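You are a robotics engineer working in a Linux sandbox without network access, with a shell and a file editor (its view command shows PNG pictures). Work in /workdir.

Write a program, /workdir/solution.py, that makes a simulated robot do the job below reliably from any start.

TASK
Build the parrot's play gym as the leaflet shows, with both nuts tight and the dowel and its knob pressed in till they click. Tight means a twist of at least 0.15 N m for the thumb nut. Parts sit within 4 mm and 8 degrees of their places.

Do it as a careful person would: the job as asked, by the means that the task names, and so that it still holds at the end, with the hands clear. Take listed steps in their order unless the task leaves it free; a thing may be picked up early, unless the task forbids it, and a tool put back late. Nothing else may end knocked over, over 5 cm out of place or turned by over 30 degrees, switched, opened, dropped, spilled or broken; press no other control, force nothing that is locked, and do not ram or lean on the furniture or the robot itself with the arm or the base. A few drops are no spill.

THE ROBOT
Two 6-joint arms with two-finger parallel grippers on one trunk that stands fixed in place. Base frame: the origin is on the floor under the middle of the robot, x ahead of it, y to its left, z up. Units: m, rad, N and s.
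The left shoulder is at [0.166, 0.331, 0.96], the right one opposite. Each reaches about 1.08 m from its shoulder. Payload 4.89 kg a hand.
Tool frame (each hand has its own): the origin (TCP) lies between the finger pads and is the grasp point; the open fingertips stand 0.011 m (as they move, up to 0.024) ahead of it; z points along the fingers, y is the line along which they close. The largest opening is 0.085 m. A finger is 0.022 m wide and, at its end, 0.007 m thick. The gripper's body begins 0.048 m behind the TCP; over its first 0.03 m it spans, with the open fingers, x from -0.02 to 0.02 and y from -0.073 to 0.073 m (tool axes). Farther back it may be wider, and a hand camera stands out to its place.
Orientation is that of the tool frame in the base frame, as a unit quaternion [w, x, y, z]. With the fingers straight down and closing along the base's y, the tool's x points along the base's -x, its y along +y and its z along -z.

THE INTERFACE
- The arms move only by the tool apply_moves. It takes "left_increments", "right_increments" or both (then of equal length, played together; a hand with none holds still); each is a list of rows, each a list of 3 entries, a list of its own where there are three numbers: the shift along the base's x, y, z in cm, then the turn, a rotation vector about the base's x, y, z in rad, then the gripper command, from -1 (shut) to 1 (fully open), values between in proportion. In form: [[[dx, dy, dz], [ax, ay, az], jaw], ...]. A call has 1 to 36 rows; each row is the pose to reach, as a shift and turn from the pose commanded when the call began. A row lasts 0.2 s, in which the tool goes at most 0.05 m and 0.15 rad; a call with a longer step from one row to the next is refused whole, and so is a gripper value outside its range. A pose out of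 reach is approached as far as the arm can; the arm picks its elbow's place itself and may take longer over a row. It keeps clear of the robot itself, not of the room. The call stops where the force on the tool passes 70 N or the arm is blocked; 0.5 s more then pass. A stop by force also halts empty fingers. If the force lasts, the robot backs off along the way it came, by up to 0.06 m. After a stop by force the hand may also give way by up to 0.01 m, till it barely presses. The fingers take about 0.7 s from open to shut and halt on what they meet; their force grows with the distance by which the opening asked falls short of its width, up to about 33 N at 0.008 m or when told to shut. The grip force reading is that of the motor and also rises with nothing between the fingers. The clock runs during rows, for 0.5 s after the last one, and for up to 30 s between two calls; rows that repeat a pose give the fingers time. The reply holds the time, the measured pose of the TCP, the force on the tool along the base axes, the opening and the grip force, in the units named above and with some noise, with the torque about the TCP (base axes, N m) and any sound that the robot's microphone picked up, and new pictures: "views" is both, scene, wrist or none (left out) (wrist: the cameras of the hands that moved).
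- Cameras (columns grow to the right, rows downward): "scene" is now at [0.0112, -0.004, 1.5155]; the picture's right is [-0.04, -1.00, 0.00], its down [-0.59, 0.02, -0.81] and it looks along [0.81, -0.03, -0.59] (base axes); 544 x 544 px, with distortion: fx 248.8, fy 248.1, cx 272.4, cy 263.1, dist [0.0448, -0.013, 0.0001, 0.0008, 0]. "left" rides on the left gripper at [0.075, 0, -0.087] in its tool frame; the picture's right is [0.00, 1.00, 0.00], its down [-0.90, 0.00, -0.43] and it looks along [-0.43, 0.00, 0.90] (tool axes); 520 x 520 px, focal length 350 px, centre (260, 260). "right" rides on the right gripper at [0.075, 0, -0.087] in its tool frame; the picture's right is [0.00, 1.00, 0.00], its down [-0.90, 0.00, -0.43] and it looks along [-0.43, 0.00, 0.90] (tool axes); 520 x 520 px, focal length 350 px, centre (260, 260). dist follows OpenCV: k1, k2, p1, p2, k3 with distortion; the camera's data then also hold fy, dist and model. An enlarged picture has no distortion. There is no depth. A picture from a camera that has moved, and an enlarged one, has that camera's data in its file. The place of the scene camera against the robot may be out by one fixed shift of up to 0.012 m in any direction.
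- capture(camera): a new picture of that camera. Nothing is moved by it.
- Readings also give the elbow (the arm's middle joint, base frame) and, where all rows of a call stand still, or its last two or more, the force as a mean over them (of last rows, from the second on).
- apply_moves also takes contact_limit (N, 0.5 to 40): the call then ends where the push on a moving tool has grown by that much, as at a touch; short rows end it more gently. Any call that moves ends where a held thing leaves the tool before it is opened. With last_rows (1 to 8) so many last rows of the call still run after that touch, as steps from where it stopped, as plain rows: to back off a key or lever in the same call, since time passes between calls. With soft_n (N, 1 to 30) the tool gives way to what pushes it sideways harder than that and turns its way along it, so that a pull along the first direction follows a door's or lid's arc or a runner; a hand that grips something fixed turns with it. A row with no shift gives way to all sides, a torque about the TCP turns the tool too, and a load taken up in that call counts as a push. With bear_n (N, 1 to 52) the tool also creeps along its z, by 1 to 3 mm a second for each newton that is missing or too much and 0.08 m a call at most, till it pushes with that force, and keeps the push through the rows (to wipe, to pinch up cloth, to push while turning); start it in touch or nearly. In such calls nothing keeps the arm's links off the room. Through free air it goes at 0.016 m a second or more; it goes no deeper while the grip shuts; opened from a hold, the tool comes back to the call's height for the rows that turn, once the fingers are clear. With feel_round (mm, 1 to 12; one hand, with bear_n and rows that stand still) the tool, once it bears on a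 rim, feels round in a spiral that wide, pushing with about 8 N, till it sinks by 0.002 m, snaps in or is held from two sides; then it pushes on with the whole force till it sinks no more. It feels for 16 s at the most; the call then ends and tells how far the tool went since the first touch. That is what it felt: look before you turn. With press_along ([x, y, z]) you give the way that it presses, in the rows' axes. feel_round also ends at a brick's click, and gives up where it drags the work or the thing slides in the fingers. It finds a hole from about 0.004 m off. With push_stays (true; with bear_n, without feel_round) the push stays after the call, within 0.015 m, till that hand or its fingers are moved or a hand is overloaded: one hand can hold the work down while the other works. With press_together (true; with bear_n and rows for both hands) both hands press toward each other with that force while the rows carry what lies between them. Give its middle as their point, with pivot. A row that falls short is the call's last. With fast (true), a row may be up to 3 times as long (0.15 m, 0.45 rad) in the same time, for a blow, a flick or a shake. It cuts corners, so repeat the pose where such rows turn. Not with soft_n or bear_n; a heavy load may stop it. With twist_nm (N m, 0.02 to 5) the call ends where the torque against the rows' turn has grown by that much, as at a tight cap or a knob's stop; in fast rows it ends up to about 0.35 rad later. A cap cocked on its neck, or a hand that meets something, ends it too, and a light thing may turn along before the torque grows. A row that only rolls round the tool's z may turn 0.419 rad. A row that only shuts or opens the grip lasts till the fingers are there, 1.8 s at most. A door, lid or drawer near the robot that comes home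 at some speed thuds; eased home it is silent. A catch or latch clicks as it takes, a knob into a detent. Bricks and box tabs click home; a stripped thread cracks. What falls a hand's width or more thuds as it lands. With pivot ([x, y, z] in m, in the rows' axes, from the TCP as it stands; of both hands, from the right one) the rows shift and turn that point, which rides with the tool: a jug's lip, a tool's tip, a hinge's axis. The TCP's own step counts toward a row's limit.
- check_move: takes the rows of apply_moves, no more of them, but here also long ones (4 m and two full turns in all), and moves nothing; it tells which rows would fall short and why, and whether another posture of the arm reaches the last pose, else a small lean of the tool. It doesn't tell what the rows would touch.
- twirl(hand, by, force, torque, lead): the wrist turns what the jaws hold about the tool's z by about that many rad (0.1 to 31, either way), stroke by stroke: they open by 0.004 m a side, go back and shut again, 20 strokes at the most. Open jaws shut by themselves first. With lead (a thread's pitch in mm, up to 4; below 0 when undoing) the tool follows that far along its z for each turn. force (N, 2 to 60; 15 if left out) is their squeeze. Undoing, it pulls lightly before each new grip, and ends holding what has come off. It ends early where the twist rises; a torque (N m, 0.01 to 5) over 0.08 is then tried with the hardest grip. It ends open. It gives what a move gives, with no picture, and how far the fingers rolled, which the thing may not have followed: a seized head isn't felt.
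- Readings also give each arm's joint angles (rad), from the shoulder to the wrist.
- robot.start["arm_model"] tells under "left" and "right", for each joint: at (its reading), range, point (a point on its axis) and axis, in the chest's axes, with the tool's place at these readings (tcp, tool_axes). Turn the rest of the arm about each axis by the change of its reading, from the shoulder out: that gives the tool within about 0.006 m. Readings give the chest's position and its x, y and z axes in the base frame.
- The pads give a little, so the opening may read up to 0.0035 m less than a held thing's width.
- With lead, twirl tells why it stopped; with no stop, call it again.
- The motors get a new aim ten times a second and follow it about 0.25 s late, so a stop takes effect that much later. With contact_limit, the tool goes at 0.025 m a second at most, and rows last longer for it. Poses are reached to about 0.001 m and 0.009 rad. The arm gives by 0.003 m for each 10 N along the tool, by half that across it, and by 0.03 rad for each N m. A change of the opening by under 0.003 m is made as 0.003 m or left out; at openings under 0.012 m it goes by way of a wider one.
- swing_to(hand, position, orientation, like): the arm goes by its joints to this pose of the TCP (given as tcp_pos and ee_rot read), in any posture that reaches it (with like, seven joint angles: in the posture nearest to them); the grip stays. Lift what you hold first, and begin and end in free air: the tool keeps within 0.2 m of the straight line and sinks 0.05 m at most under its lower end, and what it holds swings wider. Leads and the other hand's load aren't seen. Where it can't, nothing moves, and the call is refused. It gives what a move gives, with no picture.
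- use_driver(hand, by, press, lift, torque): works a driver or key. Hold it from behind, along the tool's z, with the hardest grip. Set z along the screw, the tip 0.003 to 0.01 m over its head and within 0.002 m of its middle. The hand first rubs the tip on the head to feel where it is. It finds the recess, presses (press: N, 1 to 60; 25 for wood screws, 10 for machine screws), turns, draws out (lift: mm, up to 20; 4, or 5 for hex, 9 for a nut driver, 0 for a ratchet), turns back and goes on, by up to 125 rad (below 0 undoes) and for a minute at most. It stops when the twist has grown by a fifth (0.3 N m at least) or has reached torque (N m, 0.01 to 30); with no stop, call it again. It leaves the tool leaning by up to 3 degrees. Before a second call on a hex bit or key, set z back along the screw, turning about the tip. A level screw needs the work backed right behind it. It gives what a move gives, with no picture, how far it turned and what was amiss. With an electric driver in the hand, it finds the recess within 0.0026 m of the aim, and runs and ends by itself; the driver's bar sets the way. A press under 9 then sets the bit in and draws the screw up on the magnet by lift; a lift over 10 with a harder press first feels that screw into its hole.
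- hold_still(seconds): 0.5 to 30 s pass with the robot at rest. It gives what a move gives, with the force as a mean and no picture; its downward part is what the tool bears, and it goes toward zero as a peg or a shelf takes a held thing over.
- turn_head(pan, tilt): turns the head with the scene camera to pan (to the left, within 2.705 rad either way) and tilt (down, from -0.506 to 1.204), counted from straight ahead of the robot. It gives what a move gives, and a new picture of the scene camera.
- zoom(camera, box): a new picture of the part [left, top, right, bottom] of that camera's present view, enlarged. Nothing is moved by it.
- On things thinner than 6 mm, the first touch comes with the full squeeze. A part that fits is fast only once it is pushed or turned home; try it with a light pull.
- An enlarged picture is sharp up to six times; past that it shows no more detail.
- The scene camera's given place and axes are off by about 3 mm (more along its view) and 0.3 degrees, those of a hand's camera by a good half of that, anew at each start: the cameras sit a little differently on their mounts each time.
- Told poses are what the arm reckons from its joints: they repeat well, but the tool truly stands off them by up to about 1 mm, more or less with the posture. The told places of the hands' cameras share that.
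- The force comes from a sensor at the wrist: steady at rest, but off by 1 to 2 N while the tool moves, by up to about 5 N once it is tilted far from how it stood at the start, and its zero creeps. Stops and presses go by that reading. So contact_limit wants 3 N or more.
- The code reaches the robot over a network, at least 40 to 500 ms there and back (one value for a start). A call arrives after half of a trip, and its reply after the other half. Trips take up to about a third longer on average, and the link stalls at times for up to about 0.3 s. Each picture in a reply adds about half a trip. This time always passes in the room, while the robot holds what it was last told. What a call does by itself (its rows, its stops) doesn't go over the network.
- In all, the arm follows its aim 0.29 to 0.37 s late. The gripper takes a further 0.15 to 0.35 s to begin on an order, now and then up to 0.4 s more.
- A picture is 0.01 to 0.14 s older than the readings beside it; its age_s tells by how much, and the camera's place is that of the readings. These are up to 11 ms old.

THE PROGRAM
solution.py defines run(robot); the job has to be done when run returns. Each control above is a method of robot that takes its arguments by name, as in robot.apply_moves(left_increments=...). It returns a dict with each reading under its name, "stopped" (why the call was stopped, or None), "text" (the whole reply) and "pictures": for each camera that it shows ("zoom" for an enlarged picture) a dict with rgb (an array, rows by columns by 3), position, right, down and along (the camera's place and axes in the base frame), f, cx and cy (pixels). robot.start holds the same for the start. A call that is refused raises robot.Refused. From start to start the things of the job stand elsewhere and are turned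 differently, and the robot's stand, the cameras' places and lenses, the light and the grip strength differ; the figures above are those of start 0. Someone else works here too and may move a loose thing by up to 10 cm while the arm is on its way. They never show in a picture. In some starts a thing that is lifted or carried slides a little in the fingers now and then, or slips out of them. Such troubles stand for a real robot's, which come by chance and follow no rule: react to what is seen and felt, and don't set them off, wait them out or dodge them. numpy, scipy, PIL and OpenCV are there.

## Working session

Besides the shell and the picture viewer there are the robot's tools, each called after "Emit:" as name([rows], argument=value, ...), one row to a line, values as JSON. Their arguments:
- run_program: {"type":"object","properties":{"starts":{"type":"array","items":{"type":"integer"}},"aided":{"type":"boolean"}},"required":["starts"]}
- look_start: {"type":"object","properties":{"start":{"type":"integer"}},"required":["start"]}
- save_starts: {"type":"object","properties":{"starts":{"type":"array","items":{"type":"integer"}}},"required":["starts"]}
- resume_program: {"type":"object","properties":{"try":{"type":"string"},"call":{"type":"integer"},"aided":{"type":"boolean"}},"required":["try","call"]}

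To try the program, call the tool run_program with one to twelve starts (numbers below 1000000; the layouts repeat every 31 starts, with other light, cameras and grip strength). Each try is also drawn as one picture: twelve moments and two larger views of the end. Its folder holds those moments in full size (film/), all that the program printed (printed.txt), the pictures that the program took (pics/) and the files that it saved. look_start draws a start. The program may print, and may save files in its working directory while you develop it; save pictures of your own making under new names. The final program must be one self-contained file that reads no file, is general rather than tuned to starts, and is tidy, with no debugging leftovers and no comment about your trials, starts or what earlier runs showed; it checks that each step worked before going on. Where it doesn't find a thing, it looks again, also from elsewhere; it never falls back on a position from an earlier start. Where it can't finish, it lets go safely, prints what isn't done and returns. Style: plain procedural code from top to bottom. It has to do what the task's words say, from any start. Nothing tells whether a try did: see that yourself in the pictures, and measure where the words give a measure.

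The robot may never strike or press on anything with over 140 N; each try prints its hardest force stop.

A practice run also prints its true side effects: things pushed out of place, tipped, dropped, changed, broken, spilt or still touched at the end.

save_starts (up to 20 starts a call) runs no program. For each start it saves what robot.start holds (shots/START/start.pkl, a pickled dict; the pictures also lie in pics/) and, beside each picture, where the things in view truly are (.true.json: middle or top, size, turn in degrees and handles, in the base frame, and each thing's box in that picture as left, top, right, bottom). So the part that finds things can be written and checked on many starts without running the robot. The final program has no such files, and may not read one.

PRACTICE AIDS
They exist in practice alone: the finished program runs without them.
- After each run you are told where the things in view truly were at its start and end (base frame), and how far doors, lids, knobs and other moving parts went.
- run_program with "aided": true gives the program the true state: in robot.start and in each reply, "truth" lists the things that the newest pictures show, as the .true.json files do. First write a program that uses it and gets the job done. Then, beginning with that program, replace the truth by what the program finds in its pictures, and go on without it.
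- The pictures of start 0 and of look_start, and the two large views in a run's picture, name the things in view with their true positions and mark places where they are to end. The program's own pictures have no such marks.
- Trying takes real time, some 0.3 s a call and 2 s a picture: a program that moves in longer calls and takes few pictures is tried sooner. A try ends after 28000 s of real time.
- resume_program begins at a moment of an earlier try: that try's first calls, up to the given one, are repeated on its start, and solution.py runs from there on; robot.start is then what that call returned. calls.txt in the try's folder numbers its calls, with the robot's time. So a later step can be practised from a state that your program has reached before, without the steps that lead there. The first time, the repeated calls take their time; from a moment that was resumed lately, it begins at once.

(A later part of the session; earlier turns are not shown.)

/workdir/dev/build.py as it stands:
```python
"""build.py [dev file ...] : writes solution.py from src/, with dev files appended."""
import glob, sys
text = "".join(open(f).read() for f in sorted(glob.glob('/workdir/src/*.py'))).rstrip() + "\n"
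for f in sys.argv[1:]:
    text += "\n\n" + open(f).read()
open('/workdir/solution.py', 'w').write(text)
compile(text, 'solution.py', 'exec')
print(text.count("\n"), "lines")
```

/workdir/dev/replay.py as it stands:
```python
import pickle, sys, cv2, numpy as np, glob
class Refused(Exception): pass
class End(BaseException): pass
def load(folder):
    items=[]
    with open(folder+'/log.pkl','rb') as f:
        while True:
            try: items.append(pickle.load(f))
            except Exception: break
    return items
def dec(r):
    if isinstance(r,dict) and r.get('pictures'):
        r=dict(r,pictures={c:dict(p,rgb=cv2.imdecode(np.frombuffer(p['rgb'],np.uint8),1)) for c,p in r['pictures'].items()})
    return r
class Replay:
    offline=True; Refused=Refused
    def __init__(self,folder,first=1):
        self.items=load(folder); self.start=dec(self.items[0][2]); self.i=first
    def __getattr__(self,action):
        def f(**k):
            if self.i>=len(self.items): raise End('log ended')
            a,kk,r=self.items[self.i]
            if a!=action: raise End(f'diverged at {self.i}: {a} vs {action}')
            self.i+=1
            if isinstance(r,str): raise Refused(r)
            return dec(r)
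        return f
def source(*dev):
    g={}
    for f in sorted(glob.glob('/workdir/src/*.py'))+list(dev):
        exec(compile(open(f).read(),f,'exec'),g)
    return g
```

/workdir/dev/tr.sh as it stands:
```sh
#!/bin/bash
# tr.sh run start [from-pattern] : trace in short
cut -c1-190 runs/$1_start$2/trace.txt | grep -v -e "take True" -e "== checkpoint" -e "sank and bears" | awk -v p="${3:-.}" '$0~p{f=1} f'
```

View /workdir/dev/a.png

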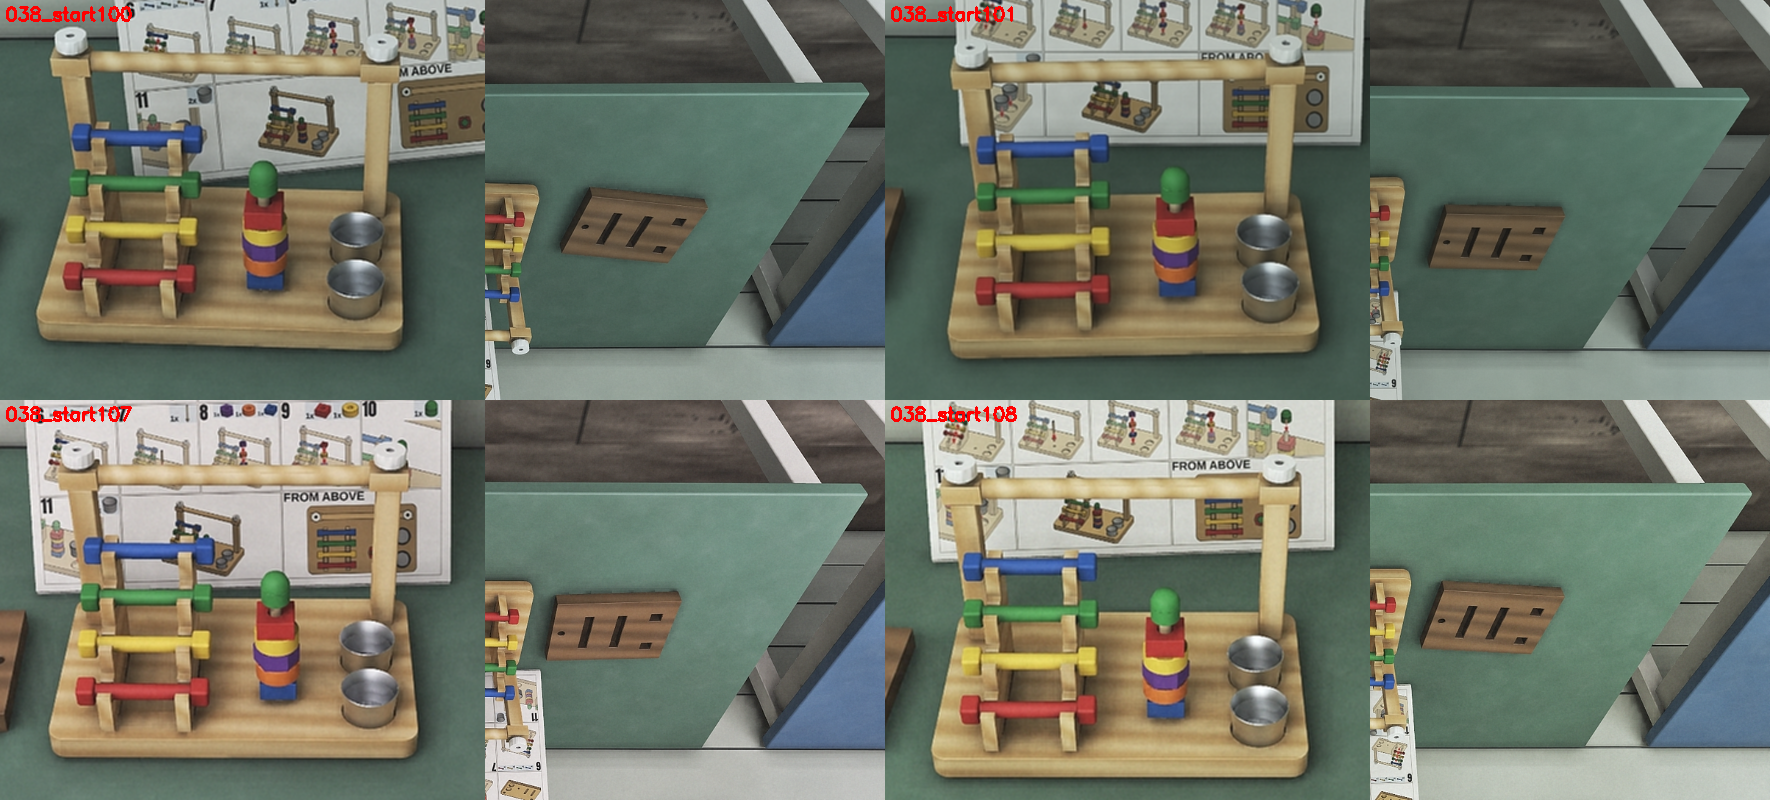

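```bash
cd /workdir; ls runs/038_start107/film | tail -8; cat runs/038_start107/printed.txt; ls runs/038_start107/pics | sed 's/^[0-9]*_//' | sort | uniq -c; du -sh runs; ls runs | cut -c1-3 | uniq -c | tr '\n' ' '
```

```text
04_268s.png
05_383s.png
06_530s.png
07_741s.png
08_970s.png
09_1196s.png
10_1398s.png
11_1608s.png
the right nut has slipped out of the fingers
The play gym is built.
     53 left.json
     53 left.png
     37 right.json
     37 right.png
      2 scene.json
      2 scene.png
     88 zoom.json
     88 zoom.png
21G	runs
      1 002       1 003       1 004      10 005       1 006       1 007       1 008       1 009       1 010       1 011       1 012       1 013       1 014       1 015       3 016       6 017       6 018       2 019       3 020       1 021       3 022       2 023       3 024       6 025      12 026       4 027       8 028       6 029       2 030       8 031       1 032       1 033       8 034       8 035       4 038 
```

```bash
cd /workdir; cp solution.py dev/plain_038.py; cat dev/cfg.json; python dev/build.py dev/rec.py dev/trace.py dev/t_steps.py
```

```text
{}
2842 lines
```

Emit:
run_program(starts=[109,110,111,112,113,114,115,116,124,125], aided=true)

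```text
start 109: the program ran to its end; ended at 1736 s after 627 calls; force stops 0; side effects: none; picture: runs/039_start109/film.png
truly, at the start (base frame, m): play gym base middle [0.853, 0.015, 0.752], turned -100.0 degrees; perch post middle [0.852, 0.449, 0.841], turned -86.0 degrees; perch post middle [0.927, 0.453, 0.841], turned -86.0 degrees; long perch middle [0.693, -0.007, 0.749], turned -92.0 degrees; ladder side middle [0.89, 0.395, 0.814], turned -86.0 degrees; ladder side middle [0.894, 0.341, 0.814], turned -86.0 degrees; red rung middle [0.641, 0.089, 0.749], turned -96.0 degrees; yellow rung middle [0.676, 0.334, 0.749], turned -62.0 degrees; green rung middle [0.753, 0.302, 0.749], turned -96.0 degrees; blue rung middle [1.04, 0.28, 0.749], turned -44.0 degrees; blue chew block middle [0.752, -0.302, 0.749], turned 8.0 degrees; orange chew wheel middle [0.72, -0.239, 0.748], turned 80.0 degrees; purple chew block middle [0.686, -0.338, 0.749], turned 86.0 degrees; yellow chew wheel middle [0.801, -0.436, 0.748], turned -12.0 degrees; red chew block middle [0.86, -0.343, 0.749], turned 93.0 degrees; feed cup middle [0.91, -0.226, 0.758], turned -18.0 degrees
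truly, at the end (base frame, m): play gym base middle [0.853, 0.015, 0.752], turned -100.0 degrees; perch post middle [0.897, -0.129, 0.844], turned -101.0 degrees; perch post middle [0.943, 0.136, 0.844], turned -101.0 degrees; long perch middle [0.92, 0.004, 0.924], turned -100.0 degrees; ladder side middle [0.834, 0.061, 0.817], turned -100.0 degrees; ladder side middle [0.845, 0.126, 0.817], turned -100.0 degrees; red rung middle [0.792, 0.102, 0.798], turned -100.0 degrees; yellow rung middle [0.824, 0.096, 0.824], turned -100.0 degrees; green rung middle [0.856, 0.091, 0.85], turned 80.0 degrees; blue rung middle [0.887, 0.085, 0.876], turned 80.0 degrees; blue chew block middle [0.807, -0.016, 0.78], turned 79.0 degrees; orange chew wheel middle [0.807, -0.015, 0.797], turned 11.0 degrees; purple chew block middle [0.806, -0.015, 0.814], turned 79.0 degrees; yellow chew wheel middle [0.807, -0.016, 0.831], turned 19.0 degrees; red chew block middle [0.806, -0.016, 0.848], turned 79.0 degrees; feed cup middle [0.839, -0.102, 0.774], turned -41.0 degrees
The play gym is built.

start 110: the program ran to its end; ended at 1923 s after 648 calls; force stops 0; side effects: none; picture: runs/039_start110/film.png
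truly, at the start (base frame, m): play gym base middle [0.869, -0.076, 0.752], turned -90.0 degrees; perch post middle [0.872, 0.314, 0.841], turned -100.0 degrees; perch post middle [0.946, 0.301, 0.841], turned -100.0 degrees; long perch middle [0.737, -0.027, 0.749], turned -92.0 degrees; ladder side middle [0.897, 0.252, 0.814], turned -100.0 degrees; ladder side middle [0.887, 0.199, 0.814], turned -100.0 degrees; red rung middle [0.662, 0.198, 0.749], turned -79.0 degrees; yellow rung middle [0.672, 0.375, 0.749], turned -91.0 degrees; green rung middle [0.748, 0.211, 0.749], turned -104.0 degrees; blue rung middle [0.786, 0.427, 0.749], turned 73.0 degrees; blue chew block middle [0.952, -0.285, 0.749], turned -149.0 degrees; orange chew wheel middle [1.045, -0.391, 0.748], turned -101.0 degrees; purple chew block middle [0.658, -0.398, 0.749], turned 41.0 degrees; yellow chew wheel middle [0.648, -0.301, 0.748], turned -140.0 degrees; red chew block middle [0.988, -0.477, 0.749], turned 59.0 degrees; feed cup middle [0.734, -0.316, 0.758], turned -29.0 degrees
truly, at the end (base frame, m): play gym base middle [0.869, -0.076, 0.752], turned -90.0 degrees; perch post middle [0.936, -0.212, 0.844], turned -92.0 degrees; perch post middle [0.937, 0.058, 0.844], turned -89.0 degrees; long perch middle [0.936, -0.077, 0.924], turned -90.0 degrees; ladder side middle [0.842, -0.034, 0.817], turned -90.0 degrees; ladder side middle [0.842, 0.032, 0.817], turned -90.0 degrees; red rung middle [0.794, -0.001, 0.798], turned -90.0 degrees; yellow rung middle [0.826, -0.001, 0.824], turned 91.0 degrees; green rung middle [0.858, -0.001, 0.85], turned 91.0 degrees; blue rung middle [0.89, -0.001, 0.876], turned -90.0 degrees; blue chew block middle [0.828, -0.115, 0.78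], turned -91.0 degrees; orange chew wheel middle [0.828, -0.114, 0.797], turned -88.0 degrees; purple chew block middle [0.828, -0.114, 0.814], turned 89.0 degrees; yellow chew wheel middle [0.827, -0.114, 0.831], turned -117.0 degrees; red chew block middle [0.827, -0.114, 0.848], turned 89.0 degrees; feed cup middle [0.806, -0.194, 0.774], turned 3.0 degrees
the perch is not where it was
the green rung has slipped out of the fingers
The play gym is built.

start 111: the program ran to its end; ended at 1887 s after 681 calls; force stops 0; side effects: none; picture: runs/039_start111/film.png
truly, at the start (base frame, m): play gym base middle [0.861, -0.051, 0.752], turned -82.0 degrees; perch post middle [0.865, 0.321, 0.841], turned -96.0 degrees; perch post middle [0.94, 0.313, 0.841], turned -96.0 degrees; long perch middle [0.704, -0.1, 0.749], turned -87.0 degrees; ladder side middle [0.894, 0.262, 0.814], turned -96.0 degrees; ladder side middle [0.889, 0.208, 0.814], turned -96.0 degrees; red rung middle [0.7, 0.407, 0.749], turned -165.0 degrees; yellow rung middle [0.677, 0.219, 0.749], turned -56.0 degrees; green rung middle [0.95, 0.42, 0.749], turned -45.0 degrees; blue rung middle [0.733, 0.349, 0.749], turned -4.0 degrees; blue chew block middle [0.737, -0.334, 0.749], turned -91.0 degrees; orange chew wheel middle [0.85, -0.445, 0.748], turned 161.0 degrees; purple chew block middle [0.901, -0.556, 0.749], turned -78.0 degrees; yellow chew wheel middle [0.999, -0.373, 0.748], turned 92.0 degrees; red chew block middle [0.647, -0.106, 0.749], turned 159.0 degrees; feed cup middle [0.957, -0.304, 0.758], turned 70.0 degrees
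truly, at the end (base frame, m): play gym base middle [0.861, -0.051, 0.752], turned -83.0 degrees; perch post middle [0.946, -0.177, 0.844], turned -84.0 degrees; perch post middle [0.911, 0.091, 0.844], turned -84.0 degrees; long perch middle [0.928, -0.043, 0.924], turned -83.0 degrees; ladder side middle [0.829, -0.013, 0.817], turned -83.0 degrees; ladder side middle [0.821, 0.053, 0.817], turned -83.0 degrees; red rung middle [0.777, 0.015, 0.798], turned 97.0 degrees; yellow rung middle [0.809, 0.018, 0.824], turned -83.0 degrees; green rung middle [0.841, 0.022, 0.85], turned -83.0 degrees; blue rung middle [0.872, 0.027, 0.876], turned -83.0 degrees; blue chew block middle [0.826, -0.094, 0.78], turned 7.0 degrees; orange chew wheel middle [0.825, -0.094, 0.797], turned -175.0 degrees; purple chew block middle [0.825, -0.094, 0.814], turned -23.0 degrees; yellow chew wheel middle [0.826, -0.094, 0.831], turned 98.0 degrees; red chew block middle [0.826, -0.094, 0.848], turned -173.0 degrees; feed cup middle [0.882, -0.168, 0.774], turned 63.0 degrees
the left nut does not go in
the purple hexagon has slipped out of the fingers
The play gym is built.

start 112: the program ran to its end; ended at 1897 s after 687 calls; force stops 0; side effects: none; picture: runs/039_start112/film.png
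truly, at the start (base frame, m): play gym base middle [0.879, 0.053, 0.752], turned -86.0 degrees; perch post middle [0.87, 0.42, 0.841], turned -90.0 degrees; perch post middle [0.945, 0.42, 0.841], turned -90.0 degrees; long perch middle [0.708, 0.001, 0.749], turned -82.0 degrees; ladder side middle [0.905, 0.364, 0.814], turned -90.0 degrees; ladder side middle [0.906, 0.31, 0.814], turned -90.0 degrees; red rung middle [0.669, 0.306, 0.749], turned -89.0 degrees; yellow rung middle [0.749, 0.308, 0.749], turned -87.0 degrees; green rung middle [0.697, 0.417, 0.749], turned 6.0 degrees; blue rung middle [0.762, 0.557, 0.749], turned 74.0 degrees; blue chew block middle [0.974, -0.154, 0.749], turned 51.0 degrees; orange chew wheel middle [0.696, -0.392, 0.748], turned -31.0 degrees; purple chew block middle [1.062, -0.234, 0.749], turned -149.0 degrees; yellow chew wheel middle [0.795, -0.261, 0.748], turned 178.0 degrees; red chew block middle [0.764, -0.386, 0.749], turned 57.0 degrees; feed cup middle [0.956, -0.247, 0.758], turned 114.0 degrees
truly, at the end (base frame, m): play gym base middle [0.878, 0.052, 0.752], turned -86.0 degrees; perch post middle [0.955, -0.078, 0.844], turned -88.0 degrees; perch post middle [0.937, 0.191, 0.844], turned -87.0 degrees; long perch middle [0.946, 0.058, 0.924], turned -86.0 degrees; ladder side middle [0.849, 0.092, 0.817], turned -86.0 degrees; ladder side middle [0.844, 0.159, 0.817], turned -86.0 degrees; red rung middle [0.799, 0.122, 0.798], turned 94.0 degrees; yellow rung middle [0.831, 0.124, 0.824], turned -86.0 degrees; green rung middle [0.863, 0.127, 0.85], turned -86.0 degrees; blue rung middle [0.895, 0.129, 0.876], turned -86.0 degrees; blue chew block middle [0.841, 0.011, 0.78], turned 94.0 degrees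; orange chew wheel middle [0.841, 0.011, 0.797], turned -18.0 degrees; purple chew block middle [0.84, 0.011, 0.814], turned -147.0 degrees; yellow chew wheel middle [0.841, 0.011, 0.831], turned -167.0 degrees; red chew block middle [0.84, 0.011, 0.848], turned 93.0 degrees; feed cup middle [0.892, -0.065, 0.774], turned 101.0 degrees
the green knob has slipped out of the fingers
the green knob cannot be lined up
there is no grip for the back cup
The play gym is built.

start 113: the program ran to its end; ended at 1523 s after 587 calls; force stops 0; side effects: none; picture: runs/039_start113/film.png
truly, at the start (base frame, m): play gym base middle [0.842, 0.011, 0.752], turned -83.0 degrees; perch post middle [0.887, 0.415, 0.841], turned -79.0 degrees; perch post middle [0.96, 0.428, 0.841], turned -79.0 degrees; long perch middle [0.695, 0.05, 0.749], turned -90.0 degrees; ladder side middle [0.931, 0.366, 0.814], turned -79.0 degrees; ladder side middle [0.941, 0.313, 0.814], turned -79.0 degrees; red rung middle [0.658, 0.282, 0.749], turned -74.0 degrees; yellow rung middle [0.724, 0.293, 0.749], turned -90.0 degrees; green rung middle [0.807, 0.362, 0.749], turned -93.0 degrees; blue rung middle [0.693, 0.436, 0.749], turned 164.0 degrees; blue chew block middle [0.704, -0.337, 0.749], turned 170.0 degrees; orange chew wheel middle [0.727, -0.459, 0.748], turned 49.0 degrees; purple chew block middle [0.804, -0.424, 0.749], turned -113.0 degrees; yellow chew wheel middle [0.954, -0.267, 0.748], turned 67.0 degrees; red chew block middle [0.712, -0.264, 0.749], turned 105.0 degrees; feed cup middle [0.897, -0.41, 0.758], turned -87.0 degrees
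truly, at the end (base frame, m): play gym base middle [0.841, 0.01, 0.752], turned -83.0 degrees; perch post middle [0.924, -0.116, 0.844], turned -85.0 degrees; perch post middle [0.893, 0.152, 0.844], turned -84.0 degrees; long perch middle [0.909, 0.019, 0.924], turned 97.0 degrees; ladder side middle [0.809, 0.049, 0.817], turned -83.0 degrees; ladder side middle [0.802, 0.114, 0.817], turned -83.0 degrees; red rung middle [0.759, 0.076, 0.798], turned -83.0 degrees; yellow rung middle [0.79, 0.079, 0.824], turned 96.0 degrees; green rung middle [0.822, 0.083, 0.85], turned 97.0 degrees; blue rung middle [0.854, 0.089, 0.876], turned 97.0 degrees; purple chew block middle [0.805, -0.032, 0.814], turned -83.0 degrees; red chew block middle [0.805, -0.033, 0.848], turned 97.0 degrees; feed cup middle [0.793, -0.114, 0.774], turned -36.0 degrees; feed cup middle [0.86, -0.106, 0.774], turned -30.0 degrees; thumb nut middle [0.924, -0.116, 0.941], turned 27.0 degrees; thumb nut middle [0.893, 0.152, 0.941], turned -121.0 degrees
The play gym is built.

start 114: the program ran to its end; ended at 2148 s after 716 calls; force stops 0; side effects: none; picture: runs/039_start114/film.png
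truly, at the start (base frame, m): play gym base middle [0.848, 0.133, 0.752], turned -98.0 degrees; perch post middle [0.887, 0.499, 0.841], turned -93.0 degrees; perch post middle [0.962, 0.496, 0.841], turned -93.0 degrees; long perch middle [0.695, 0.15, 0.749], turned -90.0 degrees; ladder side middle [0.919, 0.442, 0.814], turned -93.0 degrees; ladder side middle [0.916, 0.388, 0.814], turned -93.0 degrees; red rung middle [0.696, 0.367, 0.749], turned -40.0 degrees; yellow rung middle [0.904, 0.628, 0.749], turned 3.0 degrees; green rung middle [0.805, 0.456, 0.749], turned -85.0 degrees; blue rung middle [0.751, 0.59, 0.749], turned 113.0 degrees; blue chew block middle [1.057, -0.218, 0.749], turned 73.0 degrees; orange chew wheel middle [0.753, -0.178, 0.748], turned -161.0 degrees; purple chew block middle [0.9, -0.363, 0.749], turned 122.0 degrees; yellow chew wheel middle [1.014, 0.041, 0.748], turned -13.0 degrees; red chew block middle [1.0, -0.126, 0.749], turned -48.0 degrees; feed cup middle [0.961, -0.208, 0.758], turned -19.0 degrees
truly, at the end (base frame, m): play gym base middle [0.848, 0.133, 0.752], turned -98.0 degrees; perch post middle [0.896, -0.01, 0.844], turned -100.0 degrees; perch post middle [0.935, 0.257, 0.844], turned -99.0 degrees; long perch middle [0.916, 0.123, 0.924], turned 82.0 degrees; ladder side middle [0.828, 0.178, 0.817], turned -98.0 degrees; ladder side middle [0.837, 0.244, 0.817], turned -98.0 degrees; red rung middle [0.785, 0.218, 0.798], turned 82.0 degrees; yellow rung middle [0.816, 0.213, 0.824], turned 82.0 degrees; green rung middle [0.849, 0.209, 0.85], turned -98.0 degrees; blue rung middle [0.88, 0.203, 0.876], turned 82.0 degrees; blue chew block middle [0.803, 0.101, 0.78], turned 82.0 degrees;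 orange chew wheel middle [0.803, 0.101, 0.797], turned -135.0 degrees; purple chew block middle [0.803, 0.101, 0.814], turned 142.0 degrees; yellow chew wheel middle [0.803, 0.101, 0.831], turned 14.0 degrees; red chew block middle [0.803, 0.101, 0.848], turned -99.0 degrees; feed cup middle [0.77, 0.025, 0.774], turned -1.0 degrees
there is no grip for the back cup
The play gym is built.

start 115: the program ran to its end; ended at 1800 s after 674 calls; force stops 0; side effects: none; picture: runs/039_start115/film.png
truly, at the start (base frame, m): play gym base middle [0.849, 0.015, 0.752], turned -95.0 degrees; perch post middle [0.873, 0.374, 0.841], turned -86.0 degrees; perch post middle [0.948, 0.38, 0.841], turned -86.0 degrees; long perch middle [0.67, -0.044, 0.749], turned -94.0 degrees; ladder side middle [0.912, 0.321, 0.814], turned -86.0 degrees; ladder side middle [0.916, 0.267, 0.814], turned -86.0 degrees; red rung middle [0.743, 0.376, 0.749], turned 31.0 degrees; yellow rung middle [0.738, 0.256, 0.749], turned -86.0 degrees; green rung middle [0.659, 0.257, 0.749], turned -75.0 degrees; blue rung middle [0.89, 0.472, 0.749], turned 170.0 degrees; blue chew block middle [0.914, -0.217, 0.749], turned -33.0 degrees; orange chew wheel middle [0.678, -0.267, 0.748], turned 67.0 degrees; purple chew block middle [0.709, -0.439, 0.749], turned -141.0 degrees; yellow chew wheel middle [0.978, -0.235, 0.748], turned -5.0 degrees; red chew block middle [0.863, -0.438, 0.749], turned 96.0 degrees; feed cup middle [1.006, -0.34, 0.758], turned 95.0 degrees
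truly, at the end (base frame, m): play gym base middle [0.848, 0.015, 0.752], turned -96.0 degrees; perch post middle [0.902, -0.126, 0.844], turned -97.0 degrees; perch post middle [0.929, 0.143, 0.844], turned -96.0 degrees; long perch middle [0.916, 0.009, 0.924], turned -96.0 degrees; ladder side middle [0.825, 0.06, 0.817], turned -96.0 degrees; ladder side middle [0.832, 0.125, 0.817], turned -95.0 degrees; red rung middle [0.781, 0.098, 0.798], turned -96.0 degrees; yellow rung middle [0.813, 0.095, 0.824], turned -96.0 degrees; green rung middle [0.845, 0.09, 0.85], turned 84.0 degrees; blue rung middle [0.876, 0.089, 0.876], turned 85.0 degrees; blue chew block middle [0.804, -0.019, 0.78], turned -5.0 degrees; orange chew wheel middle [0.804, -0.019, 0.797], turned 106.0 degrees; purple chew block middle [0.803, -0.019, 0.814], turned -96.0 degrees; yellow chew wheel middle [0.803, -0.019, 0.831], turned -28.0 degrees; red chew block middle [0.803, -0.019, 0.848], turned 84.0 degrees; feed cup middle [0.775, -0.096, 0.774], turned 103.0 degrees
The play gym is built.

start 116: the program ran to its end; ended at 1862 s after 683 calls; force stops 0; side effects: none; picture: runs/039_start116/film.png
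truly, at the start (base frame, m): play gym base middle [0.864, 0.0, 0.752], turned -81.0 degrees; perch post middle [0.906, 0.36, 0.841], turned -87.0 degrees; perch post middle [0.981, 0.364, 0.841], turned -87.0 degrees; long perch middle [0.668, -0.013, 0.749], turned -105.0 degrees; ladder side middle [0.944, 0.306, 0.814], turned -87.0 degrees; ladder side middle [0.947, 0.252, 0.814], turned -87.0 degrees; red rung middle [0.663, 0.258, 0.749], turned 110.0 degrees; yellow rung middle [0.803, 0.278, 0.749], turned 131.0 degrees; green rung middle [0.719, 0.443, 0.749], turned -65.0 degrees; blue rung middle [0.896, 0.493, 0.749], turned -161.0 degrees; blue chew block middle [0.968, -0.373, 0.749], turned -74.0 degrees; orange chew wheel middle [1.014, -0.447, 0.748], turned -162.0 degrees; purple chew block middle [0.67, -0.432, 0.749], turned 176.0 degrees; yellow chew wheel middle [0.672, -0.3, 0.748], turned -169.0 degrees; red chew block middle [0.79, -0.274, 0.749], turned 129.0 degrees; feed cup middle [1.113, -0.267, 0.758], turned 52.0 degrees
truly, at the end (base frame, m): play gym base middle [0.862, 0.0, 0.752], turned -82.0 degrees; perch post middle [0.949, -0.124, 0.844], turned -83.0 degrees; perch post middle [0.911, 0.143, 0.844], turned -83.0 degrees; long perch middle [0.93, 0.009, 0.924], turned -82.0 degrees; ladder side middle [0.83, 0.038, 0.817], turned -82.0 degrees; ladder side middle [0.821, 0.103, 0.817], turned -82.0 degrees; red rung middle [0.778, 0.065, 0.798], turned 98.0 degrees; yellow rung middle [0.81, 0.068, 0.824], turned 98.0 degrees; green rung middle [0.841, 0.073, 0.85], turned -82.0 degrees; blue rung middle [0.873, 0.078, 0.876], turned 98.0 degrees; blue chew block middle [0.828, -0.044, 0.78], turned 8.0 degrees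; orange chew wheel middle [0.828, -0.044, 0.797], turned -151.0 degrees; purple chew block middle [0.828, -0.043, 0.814], turned 158.0 degrees; yellow chew wheel middle [0.828, -0.044, 0.831], turned -146.0 degrees; red chew block middle [0.827, -0.044, 0.848], turned 98.0 degrees; feed cup middle [0.817, -0.125, 0.774], turned 54.0 degrees
the right nut is not where it was
The play gym is built.

start 124: the program ran to its end; ended at 1637 s after 642 calls; force stops 0; side effects: none; picture: runs/039_start124/film.png
truly, at the start (base frame, m): play gym base middle [0.889, 0.073, 0.752], turned -90.0 degrees; perch post middle [0.86, 0.479, 0.841], turned -94.0 degrees; perch post middle [0.934, 0.474, 0.841], turned -94.0 degrees; long perch middle [0.67, 0.01, 0.749], turned -84.0 degrees; ladder side middle [0.891, 0.421, 0.814], turned -94.0 degrees; ladder side middle [0.887, 0.367, 0.814], turned -94.0 degrees; red rung middle [0.671, 0.272, 0.749], turned -95.0 degrees; yellow rung middle [0.738, 0.44, 0.749], turned -31.0 degrees; green rung middle [0.765, 0.314, 0.749], turned -103.0 degrees; blue rung middle [1.026, 0.389, 0.749], turned -122.0 degrees; blue chew block middle [0.764, -0.171, 0.749], turned 35.0 degrees; orange chew wheel middle [0.96, -0.388, 0.748], turned -40.0 degrees; purple chew block middle [0.873, -0.13, 0.749], turned -68.0 degrees; yellow chew wheel middle [0.692, -0.246, 0.748], turned -127.0 degrees; red chew block middle [0.694, -0.418, 0.749], turned -127.0 degrees; feed cup middle [0.845, -0.255, 0.758], turned 152.0 degrees
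truly, at the end (base frame, m): play gym base middle [0.842, 0.074, 0.752], turned -89.0 degrees; perch post middle [0.911, -0.06, 0.844], turned -91.0 degrees; perch post middle [0.908, 0.21, 0.844], turned -91.0 degrees; long perch middle [0.91, 0.075, 0.924], turned -89.0 degrees; ladder side middle [0.814, 0.116, 0.817], turned -89.0 degrees; ladder side middle [0.814, 0.182, 0.817], turned -89.0 degrees; red rung middle [0.766, 0.149, 0.798], turned 90.0 degrees; yellow rung middle [0.798, 0.149, 0.824], turned -90.0 degrees; green rung middle [0.83, 0.15, 0.85], turned 90.0 degrees; blue rung middle [0.862, 0.149, 0.876], turned 90.0 degrees; blue chew block middle [0.802, 0.036, 0.78], turned 91.0 degrees; orange chew wheel middle [0.802, 0.036, 0.797], turned -39.0 degrees; purple chew block middle [0.802, 0.037, 0.814], turned -30.0 degrees; yellow chew wheel middle [0.802, 0.036, 0.831], turned -117.0 degrees; red chew block middle [0.802, 0.037, 0.848], turned -89.0 degrees; feed cup middle [0.849, -0.043, 0.774], turned 142.0 degrees
The play gym is built.

start 125: the program ran to its end; ended at 1665 s after 620 calls; force stops 0; side effects: none; picture: runs/039_start125/film.png
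truly, at the start (base frame, m): play gym base middle [0.847, 0.06, 0.752], turned -89.0 degrees; perch post middle [0.847, 0.433, 0.841], turned -89.0 degrees; perch post middle [0.922, 0.434, 0.841], turned -89.0 degrees; long perch middle [0.694, 0.045, 0.749], turned -84.0 degrees; ladder side middle [0.883, 0.378, 0.814], turned -89.0 degrees; ladder side middle [0.884, 0.324, 0.814], turned -89.0 degrees; red rung middle [0.717, 0.32, 0.749], turned 82.0 degrees; yellow rung middle [1.001, 0.221, 0.749], turned -78.0 degrees; green rung middle [0.855, 0.504, 0.749], turned 3.0 degrees; blue rung middle [0.677, 0.494, 0.749], turned 96.0 degrees; blue chew block middle [0.796, -0.262, 0.749], turned 8.0 degrees; orange chew wheel middle [0.647, -0.276, 0.748], turned 28.0 degrees; purple chew block middle [0.77, -0.358, 0.749], turned 63.0 degrees; yellow chew wheel middle [0.939, -0.337, 0.748], turned -140.0 degrees; red chew block middle [1.035, -0.285, 0.749], turned -12.0 degrees; feed cup middle [0.818, -0.195, 0.758], turned 157.0 degrees
truly, at the end (base frame, m): play gym base middle [0.847, 0.06, 0.752], turned -90.0 degrees; perch post middle [0.916, -0.074, 0.844], turned -91.0 degrees; perch post middle [0.914, 0.196, 0.844], turned -91.0 degrees; long perch middle [0.915, 0.061, 0.924], turned -90.0 degrees; ladder side middle [0.82, 0.102, 0.817], turned -90.0 degrees; ladder side middle [0.819, 0.168, 0.817], turned -90.0 degrees; red rung middle [0.771, 0.135, 0.798], turned -90.0 degrees; yellow rung middle [0.804, 0.134, 0.824], turned -90.0 degrees; green rung middle [0.835, 0.135, 0.85], turned -90.0 degrees; blue rung middle [0.868, 0.136, 0.876], turned -90.0 degrees; orange chew wheel middle [0.807, 0.022, 0.797], turned 23.0 degrees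; purple chew block middle [0.807, 0.022, 0.814], turned 90.0 degrees; yellow chew wheel middle [0.806, 0.022, 0.831], turned -128.0 degrees; red chew block middle [0.806, 0.022, 0.848], turned 0.0 degrees; feed cup middle [0.786, -0.058, 0.774], turned 175.0 degrees; feed cup middle [0.854, -0.057, 0.774], turned 75.0 degrees
the yellow rung has slipped out of the fingers
The play gym is built.
```

```bash
cd /workdir; OMP_NUM_THREADS=1 python dev/endcheck.py runs/039_start*; for d in runs/039_start*; do echo -n "$d "; grep -h "twist drop" $d/trace.txt | awk '{printf "%s ", $NF}'; grep -c -i "click" $d/trace.txt | tr '\n' ' '; grep -c CRASH $d/trace.txt; done; grep -h -E "MISHAP|STOP|thud|crack" runs/039_start*/trace.txt | cut -c1-150 | grep -v "push on" | head -40
```

```text
039_start109 15 right post 1.3 [ 0.5  0.8 -1. ] t0; green rung 1.3 [ 0.8  0.2 -1. ] t9; red block 1.2 [-1.  -0.5 -0.5] t0;
039_start110 15 yellow wheel 2.1 [-2.  -0.  -0.5] t0; red block 2.1 [-2.  -0.  -0.5] t0; right post 1.7 [-1. -1. -1.] t0;
039_start111 15 blue rung 1.6 [-0.7  1.  -1. ] t9; right post 1.5 [ 1.1 -0.3 -1. ] t0; left post 1.5 [-1.  -0.3 -1. ] t0;
039_start112 15 green rung 1.8 [ 1.2  1.  -1. ] t9; blue rung 1.8 [ 1.3  0.7 -1. ] t1; left ladder side 1.6 [ 0.5  1.1 -1. ] t0;
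039_start113 15 blue rung 2.6 [ 1.3  2.  -1. ] t3; red rung 2.0 [ 1.6  0.7 -1. ] t9; green rung 1.5 [ 1.1 -0.1 -1. ] t3;
039_start114 15 blue rung 1.8 [ 0.8 -1.3 -1. ] t7; green rung 1.8 [ 1.5  0.2 -1. ] t1; right ladder side 1.4 [ 0.9 -0.3 -1. ] t0;
039_start115 15 blue rung 2.0 [-0.7  1.6 -1. ] t3; left post 1.5 [-0.7  0.8 -1. ] t0; purple hexagon 1.4 [-1.2 -0.4 -0.5] t1;
039_start116 15 red rung 1.7 [ 0.7  1.2 -1. ] t9; yellow rung 1.5 [ 1.  -0.3 -1. ] t9; blue rung 1.4 [ 0.6  0.8 -1. ] t9;
039_start124 15 purple hexagon 1.9 [-0.7  1.7 -0.5] t0; red block 1.9 [-0.7  1.7 -0.5] t0; right post 1.7 [-1.3 -0.2 -1. ] t0;
039_start125 15 right post 1.7 [ 1.  1. -1.] t0; left post 1.7 [-1.  1. -1.] t0; left ladder side 1.4 [-1.  0. -1.] t0;
runs/039_start109 0.27 0.31 0 0
runs/039_start110 0.19 0.21 0.31 0.26 0 0
runs/039_start111 0.27 0.36 0 0
runs/039_start112 0.26 0.31 0 0
runs/039_start113 0.24 0.33 0 0
runs/039_start114 0.29 0.27 0 0
runs/039_start115 0.39 0.29 0 0
runs/039_start116 0.26 0.26 0 0
runs/039_start124 0.30 0.33 0 0
runs/039_start125 0.22 0.37 0.23 0 0
[105 328s] MISHAP in take the perch is not where it was
[361 1120s]   STOP stopped in row 7 (left hand): it sank and bears again, or is held from two sides; the commanded pose is now the measured one
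[414 1265s]   STOP stopped in row 29 (left hand): the held thing left the tool; the commanded pose is now the measured one
[414 1265s] MISHAP in play the green rung has slipped out of the fingers
[164 500s] MISHAP in insert the left nut does not go in
[548 1560s]   STOP stopped in row 8 (right hand): the held thing left the tool; the commanded pose is now the measured one
[548 1560s] MISHAP in play the purple hexagon has slipped out of the fingers
[547 1482s]   STOP stopped in row 7 (right hand): the held thing left the tool; the commanded pose is now the measured one
[547 1482s] MISHAP in play the green knob has slipped out of the fingers
[571 1549s] MISHAP in line_up the green knob cannot be lined up
[643 1741s] MISHAP in fetch there is no grip for the back cup
[298 827s]   STOP stopped in row 7 (left hand): it sank and bears again, or is held from two sides; the commanded pose is now the measured one
[395 1056s]   STOP stopped in row 7 (left hand): it sank and bears again, or is held from two sides; the commanded pose is now the measured one
[671 1986s] MISHAP in fetch there is no grip for the back cup
[226 664s] MISHAP in take the right nut is not where it was
[351 962s]   STOP stopped in row 5 (left hand): the held thing left the tool; the commanded pose is now the measured one
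[351 962s] MISHAP in play the yellow rung has slipped out of the fingers
```

```bash
cd /workdir; dev/tr.sh 039 111 "plan left nut" | awk '/plan left side|plan right side/{exit} {print}' | cut -c1-170 | head -70
```

```text
[107 308s] plan left nut left c5.6 t40 a-43 undr s0.787 -> t40 a38 undr s0.749  grip [-9. -5. 31.] (2s)
[109 317s]  sight left nut True d(-1.4 1.0 0.0 | 0.0 0.0 0.0) true?
[116 339s]  in hand 0.54 0.70 d(-0.1 0.0 1.2 | -0.0 0.0 -0.0) true?
[116 339s]  mate left post d(0.4 -0.8 0.0 | 0.8 -0.6 0.0) lean 0.99
[118 343s]  in hand 0.56 0.31 0.59 0.14 d(2.4 1.8 -1.9 | -2.3 3.0 -0.0) true?
[120 348s]  in hand 0.80 0.24 d(-0.1 -0.1 0.0 | -0.0 -0.0 0.0) true?
[121 352s]  lower short 7.8 dF [0.  0.2 0.9] stopped
[122 354s]  bear 10 {} d(0.0 0.0 -0.1 | 0.2 -0.2 -0.1) F[ 0.7 -1.9 10.2] T[0.14 0.18 0.21] o26.0 short 7.8
[123 371s]   text: the left tool went since the first touch: [-0.001, 0.0004, 0.0]
[123 371s]  bear 12 {'feel_round': 4} d(-1.2 0.6 0.1 | 0.1 0.1 -0.4) F[ 1.3 -1.8  9.1] T[0.16 0.07 0.14] o26.0 short 7.9
[128 377s]  in hand 0.81 0.75 d(0.2 0.1 -0.0 | -0.0 -0.0 0.0) true?
[130 380s]  in hand 0.78 0.72 d(0.6 0.4 -0.1 | 0.0 -0.0 0.0) true?
[131 384s]  lower short 7.5 dF [ 0.8 -0.2  1. ] stopped
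[132 386s]  bear 10 {} d(-0.1 -0.2 -0.1 | 0.2 -0.2 0.1) F[ 1.2 -1.6 10.5] T[0.18 0.22 0.26] o26.0 short 7.5
[133 403s]   text: the left tool went since the first touch: [-0.0006, 0.0002, 0.0]
[133 403s]  bear 12 {'feel_round': 4} d(-0.8 0.3 0.2 | -0.1 -0.1 -0.1) F[ 1.2 -1.6  9.9] T[0.1  0.21 0.16] o26.0 short 7.7
[138 409s]  in hand 0.83 0.27 d(-0.3 -0.2 -0.0 | 0.0 -0.0 -0.0) true?
[140 412s]  in hand 0.75 0.70 d(-0.1 -0.1 0.0 | -0.0 -0.0 0.0) true?
[141 416s]  lower short 7.6 dF [0.1 0.4 1.4] stopped
[142 418s]  bear 10 {} d(-0.1 -0.2 -0.1 | 0.1 -0.1 0.0) F[ 0.6 -0.9 10.4] T[0.13 0.1  0.16] o26.0 short 7.6
[143 435s]   text: the left tool went since the first touch: [-0.0008, 0.0002, 0.0001]
[143 435s]  bear 12 {'feel_round': 4} d(-1.0 0.1 0.0 | -0.5 0.2 -0.3) F[ 1.3 -1.8  8.5] T[0.15 0.11 0.18] o26.0 short 7.4
[148 440s]  in hand 0.85 0.78 d(-0.1 -0.0 0.0 | 0.0 -0.0 -0.0) true?
[150 443s]  in hand 0.78 0.72 d(-0.1 -0.0 0.0 | -0.0 -0.0 0.0) true?
[151 447s]  lower short 7.5 dF [-0.8 -0.4  0.6] stopped
[152 450s]  bear 10 {} d(-0.2 0.0 -0.2 | 0.0 -0.4 -0.0) F[ 0.4 -1.2  9.2] T[0.09 0.05 0.15] o26.0 short 7.4
[153 466s]   text: the left tool went since the first touch: [-0.0014, -0.0002, 0.0]
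[153 466s]  bear 12 {'feel_round': 4} d(-1.5 -0.4 0.3 | -0.1 -0.3 -0.2) F[ 1.5 -1.2 10.2] T[0.16 0.11 0.19] o26.0 short 7.8
[157 471s]  in hand 0.83 0.77 d(-0.1 -0.0 0.0 | 0.0 -0.0 0.0) true?
[159 474s]  in hand 0.78 0.71 d(-0.0 -0.0 0.0 | -0.0 -0.0 0.0) true?
[160 478s]  lower short 7.5 dF [0.1 0.1 0.9] stopped
[161 480s]  bear 10 {} d(0.1 -0.2 0.0 | 0.2 0.1 0.1) F[ 0.9 -1.6 10.2] T[0.2  0.17 0.23] o26.0 short 7.6
[162 497s]   text: the left tool went since the first touch: [-0.0005, 0.0, 0.0]
[162 497s]  bear 12 {'feel_round': 4} d(-0.5 0.0 -0.1 | 0.1 -0.2 -0.4) F[ 1.1 -1.8 10.1] T[0.16 0.11 0.15] o26.0 short 7.5
[164 500s] MISHAP in insert the left nut does not go in
[169 514s]  stock
[172 528s]  in hand 0.91 0.85 d(0.1 0.0 0.1 | 0.0 -0.0 0.0) true?
[174 531s]  in hand 0.90 0.31 d(-0.1 -0.1 0.0 | 0.0 -0.0 0.0) true?
[175 535s]  lower short 7.7 dF [0.6 0.1 0.9] stopped
[176 537s]  bear 10 {} d(0.4 -0.1 -0.1 | 0.1 -0.5 0.1) F[ 0.1 -1.1  9.9] T[0.12 0.19 0.16] o26.0 short 7.7
[177 554s]   text: the left tool went since the first touch: [-0.0007, 0.0003, -0.0001]
[177 554s]  bear 12 {'feel_round': 4} d(-0.7 0.3 -0.1 | 0.1 -0.1 -0.1) F[ 1.  -1.8 10.1] T[0.09 0.13 0.14] o26.0 short 7.7
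[182 560s]  in hand 0.93 0.26 d(-0.0 0.0 0.0 | 0.0 -0.0 0.0) true?
[184 563s]  in hand 0.92 0.30 d(0.4 -0.1 -0.0 | 0.0 -0.0 -0.0) true?
[185 567s]  lower short 5.9 dF [ 0.3 -0.6  1.3] stopped
[244 770s]   twist drop 0.27
[244 770s]  tight True after 59 calls F[-0.4  0.1  0.8] T[ 0.02 -0.02  0.05] o35.6 short 0.0
[247 773s]  mate left post d(-0.3 -0.2 0.0 | 1.3 0.8 0.0) lean 1.78
[247 773s]  inspect left nut True 0.79 (rival 0.32) d(-0.6 4.0 -1.1 | -0.7 -0.1 0.0) true?
[251 779s]  stock
[251 779s] plan right nut right c3.6 t20 a-14 undr s0.582 -> t20 a52 undr s0.772  grip [-4. -4. 30.] (1s)
[253 785s]  sight right nut True d(1.1 0.4 0.0 | 0.0 0.0 0.0) true?
[260 806s]  in hand 0.88 0.61 d(0.8 0.9 -0.0 | -0.0 0.0 -0.0) true?
[262 810s]  in hand 0.93 0.87 d(0.0 -0.1 -0.0 | -0.0 0.0 0.0) true?
[263 814s]  lower short 6.2 dF [ 0.7 -0.1  1. ] stopped
[342 1044s]   twist drop 0.36
[342 1044s]  tight True after 79 calls F[-1.2  0.  -0.5] T[-0.02 -0.12  0.  ] o36.4 short 0.0
[345 1046s]  inspect right nut True 0.86 (rival 0.24) d(-0.0 -0.1 0.6 | 0.1 0.1 -0.0) true?
[349 1052s]  stock
[349 1052s] plan right ladder side left c1.0 t10 a-6 undr s0.712 -> t10 a7 undr s0.753  grip [ 7. -0. 82.] (5s)
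[351 1062s]  sight right ladder side True d(-0.1 0.0 0.0 | 0.0 0.0 0.0) ERR(0.2 -0.1 0.3 t0)
[358 1083s]  in hand 0.82 0.66 d(0.4 1.1 0.0 | -0.0 0.0 0.0) ERR(-0.1 0.2 0.4 t0)
[358 1083s]  base True d(-0.9 -1.1 0.0 | 0.0 0.0 0.0) ERR(-0.4 -0.2 0.8 t0)
[360 1086s]  in hand 0.88 0.78 d(0.0 0.1 -0.0 | -0.0 0.0 0.0) ERR(0.4 0.8 0.9 t0)
[361 1092s]  lower short -1.1 dF [0.7 0.1 0.6] stopped
[366 1104s]  base True d(0.3 1.3 0.0 | 0.0 0.0 -0.0) ERR(0.2 1.2 0.8 t0)
[366 1104s]  inspect right ladder side True 0.85 (rival 0.55) d(-0.3 -0.2 -1.1 | 0.0 0.3 0.4) ERR(0.1 2.4 1.3 t0)
[370 1110s]  stock
[370 1110s] plan left ladder side left c1.1 t20 a-6 undr s0.648 -> t20 a7 undr s0.654  grip [-22.   0.  59.] (1s)
[372 1116s]  sight left ladder side True d(0.4 -0.2 0.0 | 0.0 0.0 0.1) ERR(0.1 -0.0 0.3 t0)
```

```bash
cd /workdir; cat src/25_kit.py; grep -n -A14 "^def seat_pose" src/70_planning.py; grep -n -A12 "^def follow" src/75_looking.py | head -3; ls runs/039_start111/ck | tr '\n' ' '; grep -h " mate " runs/03[459]_start*/trace.txt | grep post | awk '{print $NF}' | sort -n | tail -12 | tr '\n' ' '; grep -h "inspect .* nut" runs/03[459]_start*/trace.txt | sed 's/.*d(//' | awk '{printf "%.1f\n", sqrt($1*$1+$2*$2)}' | sort -n | tail -12 | tr '\n' ' '
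```

```text
def kind(turns, pinches=(), lying=(), area=600, tinted=0.7, flips=()):
    """What a kind of part has besides its shape.

    turns: how many turns about z leave it the same; flips: the ways of turning it over that do so too;
    pinches: (point, closing axis, width, extra cost); lying: the ways it can rest other than upright, each with the
    turn that repeats it; area: what it covers from above (mm2); tinted: the share of it that shows its colour."""
    return dict(turns=np.array([spin(Z, 360 * k / turns) for k in range(turns)]), pinches=pinches,
                flips=[np.eye(4), *flips], rests=[(np.eye(4), 0 if turns == ROUND else 360 / turns), *lying],
                area=area, tinted=tinted)


def turned_over(height):
    return [pose(height * MM * Z) @ spin(X, 180)]


def bar_pinches(places, rolls, z, width):
    return [((0, y, z), np.array([np.cos(roll), 0, s * np.sin(roll)]), width, abs(y) / 80 + roll)
            for y in places for roll in np.radians(rolls) for s in ((1, -1) if roll else (1,))]


def pinches_at(heights, closing, width):
    """Pinches across a small part: the first is the best, the others are for when it has fallen awkwardly."""
    return [((0, 0, z), closing, width, 1.5 * (z != heights[0])) for z in heights]


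ROUND = 24
ON_SIDE, ON_EDGE, UPSIDE_DOWN = (spin(Y, 90), 360), (spin(Y, 90), 180), (spin(X, 180), 0)
KINDS = {
    "base": kind(1, area=64000),
    "rack": kind(1, area=30000),
    "post": kind(4, [((0, 0, z), Y, 22, z / 300 + 2 * (z < 50)) for z in (12, 35, 60, 80, 100, 120, 138)]
                 + [((0, 0, -9), Y, 16, 4)], [ON_SIDE], 3000),
    "perch": kind(2, bar_pinches((0, -60, 60), (0, 7, 13, 22, 32, 73), 9, 18), [ON_EDGE], 5500, flips=turned_over(18)),
    "nut": kind(ROUND, pinches_at((10, 5, 15), Y, 28), [UPSIDE_DOWN, ON_SIDE], tinted=0.4),
    "side": kind(1, [((x, 0, z), s * Y, 12, abs(x) / 100) for s in (1, -1)
                     for x, z in ((48, 95), (16, 70), (0, 45), (-16, 43), (32, 80))]
                 + [((48, y, 107), s * X, 32, 3) for s in (1, -1) for y in (3, -3)]
                 + [((-56, y, 20), s * Z, 40, 5) for s in (1, -1) for y in (3, -3)],
                 [(spin(X, 90), 360), (spin(X, -90), 360)], 1500),
    "rung": kind(2, bar_pinches((0,), (0, 7, 13, 22), 0, 14) + [((0, y, 0), X, 19, 4) for y in (49, -49)], area=1800,
                 flips=[spin(Y, 90 * k) for k in (1, 2, 3)]),
    "dowel": kind(ROUND, [((0, 0, z), Y, 10, z / 25) for z in (15, 22, 35, 55, 80, 105)]
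                  + [((0, 0, 3.7), Y, 22, 5)], [(spin(Y, 93), 360)], 900),
    "block": kind(4, pinches_at((9, 15), Y, 31.8) + [((0, 0, 9), unit(X + Y), 43.6, 4)], [ON_EDGE], 1000,
                  flips=turned_over(18)),
    "hexagon": kind(6, pinches_at((9, 15), X, 34.3) + [((0, 0, 9), Y, 39.6, 3)], [ON_EDGE], 1000,
                    flips=turned_over(18)),
    "wheel": kind(ROUND, pinches_at((9, 15), Y, 38), [ON_EDGE], 1000, flips=turned_over(16)),
    "knob": kind(ROUND, pinches_at((9, 16), Y, 24), [ON_SIDE], 450),
    "cup": kind(ROUND, [((0, 0, 35), Y, 49.8, 0), ((0, 0, 6), Y, 43.8, 2)], [UPSIDE_DOWN, (spin(Y, 85), 360)], 1900,
                tinted=0.25),
}
STOPS = {"nut": 5.5, "dowel": 8, "knob": 1.5}    # how far over its seat a part stops before it is turned or pressed


def leaflet_steps():
    """The parts in the leaflet's order.

    Each has a name, kind, colour, seat over the base's top (mm), the parts that it goes onto,
    and how far (mm) it slides from the first touch to its seat."""
    posts, sides = ("left post", "right post"), ("left ladder side", "right ladder side")
    slot_x, slot_y = np.mean(LADDER_SLOTS, 0)
    stack = (("blue", "block", 6.5), ("orange", "wheel", 24.5), ("purple", "hexagon", 40.5), ("yellow", "wheel", 58.5),
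             ("red", "block", 74.5), ("green", "knob", 105))
    return [
        *[(name, "post", "wood", (*hole, 0), (), 16) for name, hole in zip(posts[::-1], POST_HOLES[::-1])],
        ("perch", "perch", "wood", (POST_HOLES[0][0], 0, 150), posts, 26),
        *[(f"{side} nut", "nut", "white", (*hole, 168), (post,), 8)
          for side, hole, post in zip(HANDS, POST_HOLES, posts)],
        *[(name, "side", "wood", (*slot, 0), (), 12) for name, slot in zip(sides[::-1], LADDER_SLOTS[::-1])],
        *[(f"{colour} rung", "rung", colour, (slot_x + x, slot_y, z + 7), sides, 20)
          for colour, (x, z) in zip(("red", "yellow", "green", "blue"), NOTCHES)],
        ("dowel", "dowel", "wood", (*DOWEL_HOLE, 0), (), 15),
        *[(f"{colour} {piece}", piece, colour, (*DOWEL_HOLE, z), ("dowel",), 119 - z) for colour, piece, z in stack],
        *[(f"{row} cup", "cup", "steel", (*hole, -CUP_DEPTH), (), CUP_DEPTH)
          for row, hole in zip(("back", "front"), CUP_HOLES)],
    ]


ORDER = [step[0] for step in leaflet_steps()]


187:def seat_pose(name, height=0.0, offset=0 * X):
188-    """Where the part belongs, raised by a height and set off, going by how the base and its mates truly stand."""
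189-    thing, base = THINGS[name], THINGS["base"]["T"]
190-    T = base @ shifted(thing["seat"], Z * height + offset)
191-    mates = [THINGS[mate] for mate in thing["mates"]]
192-    if not mates or not all(mate["done"] for mate in mates):
193-        return T
194-    anchors = [(thing["seat"][0, 3], mate["seat"][1, 3], thing["seat"][2, 3] + height) for mate in mates]
195-    found = np.array([apply(mate["T"] @ inverse(mate["seat"]), anchor) for mate, anchor in zip(mates, anchors)])
196-    yaw = np.degrees(np.arctan2(*(found[0] - found[-1])[1::-1])) - 90 if len(mates) > 1 else heading(T)
197-    return pose([*found.mean(0)[:2], T[2, 3]] + offset) @ spin(Z, yaw)
198-
199-
200-def best_first(places, bound):
201-    """The most promising of the sites in turn, going by a bound on their cost that rises as grips are ruled out."""
248:def follow(shape, start, guesses, view, moves, others, trusts, reaches, price):
249-    """The best fit from any of the guesses: with the start well trusted, or less so if that fits much better."""
250-    fits = [(refine(shape, start, [view], moves, others, trust, reaches, guess), doubt)
107.pkl 251.pkl 349.pkl 36.pkl 370.pkl 391.pkl 412.pkl 431.pkl 450.pkl 471.pkl 500.pkl 521.pkl 541.pkl 548.pkl 575.pkl 595.pkl 614.pkl 642.pkl 660.pkl 69.pkl 89.pkl 0.99 1.78 0.4 0.4 0.4 0.4 0.4 0.4 0.4 0.5 0.5 0.5 1.0 4.0 
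```

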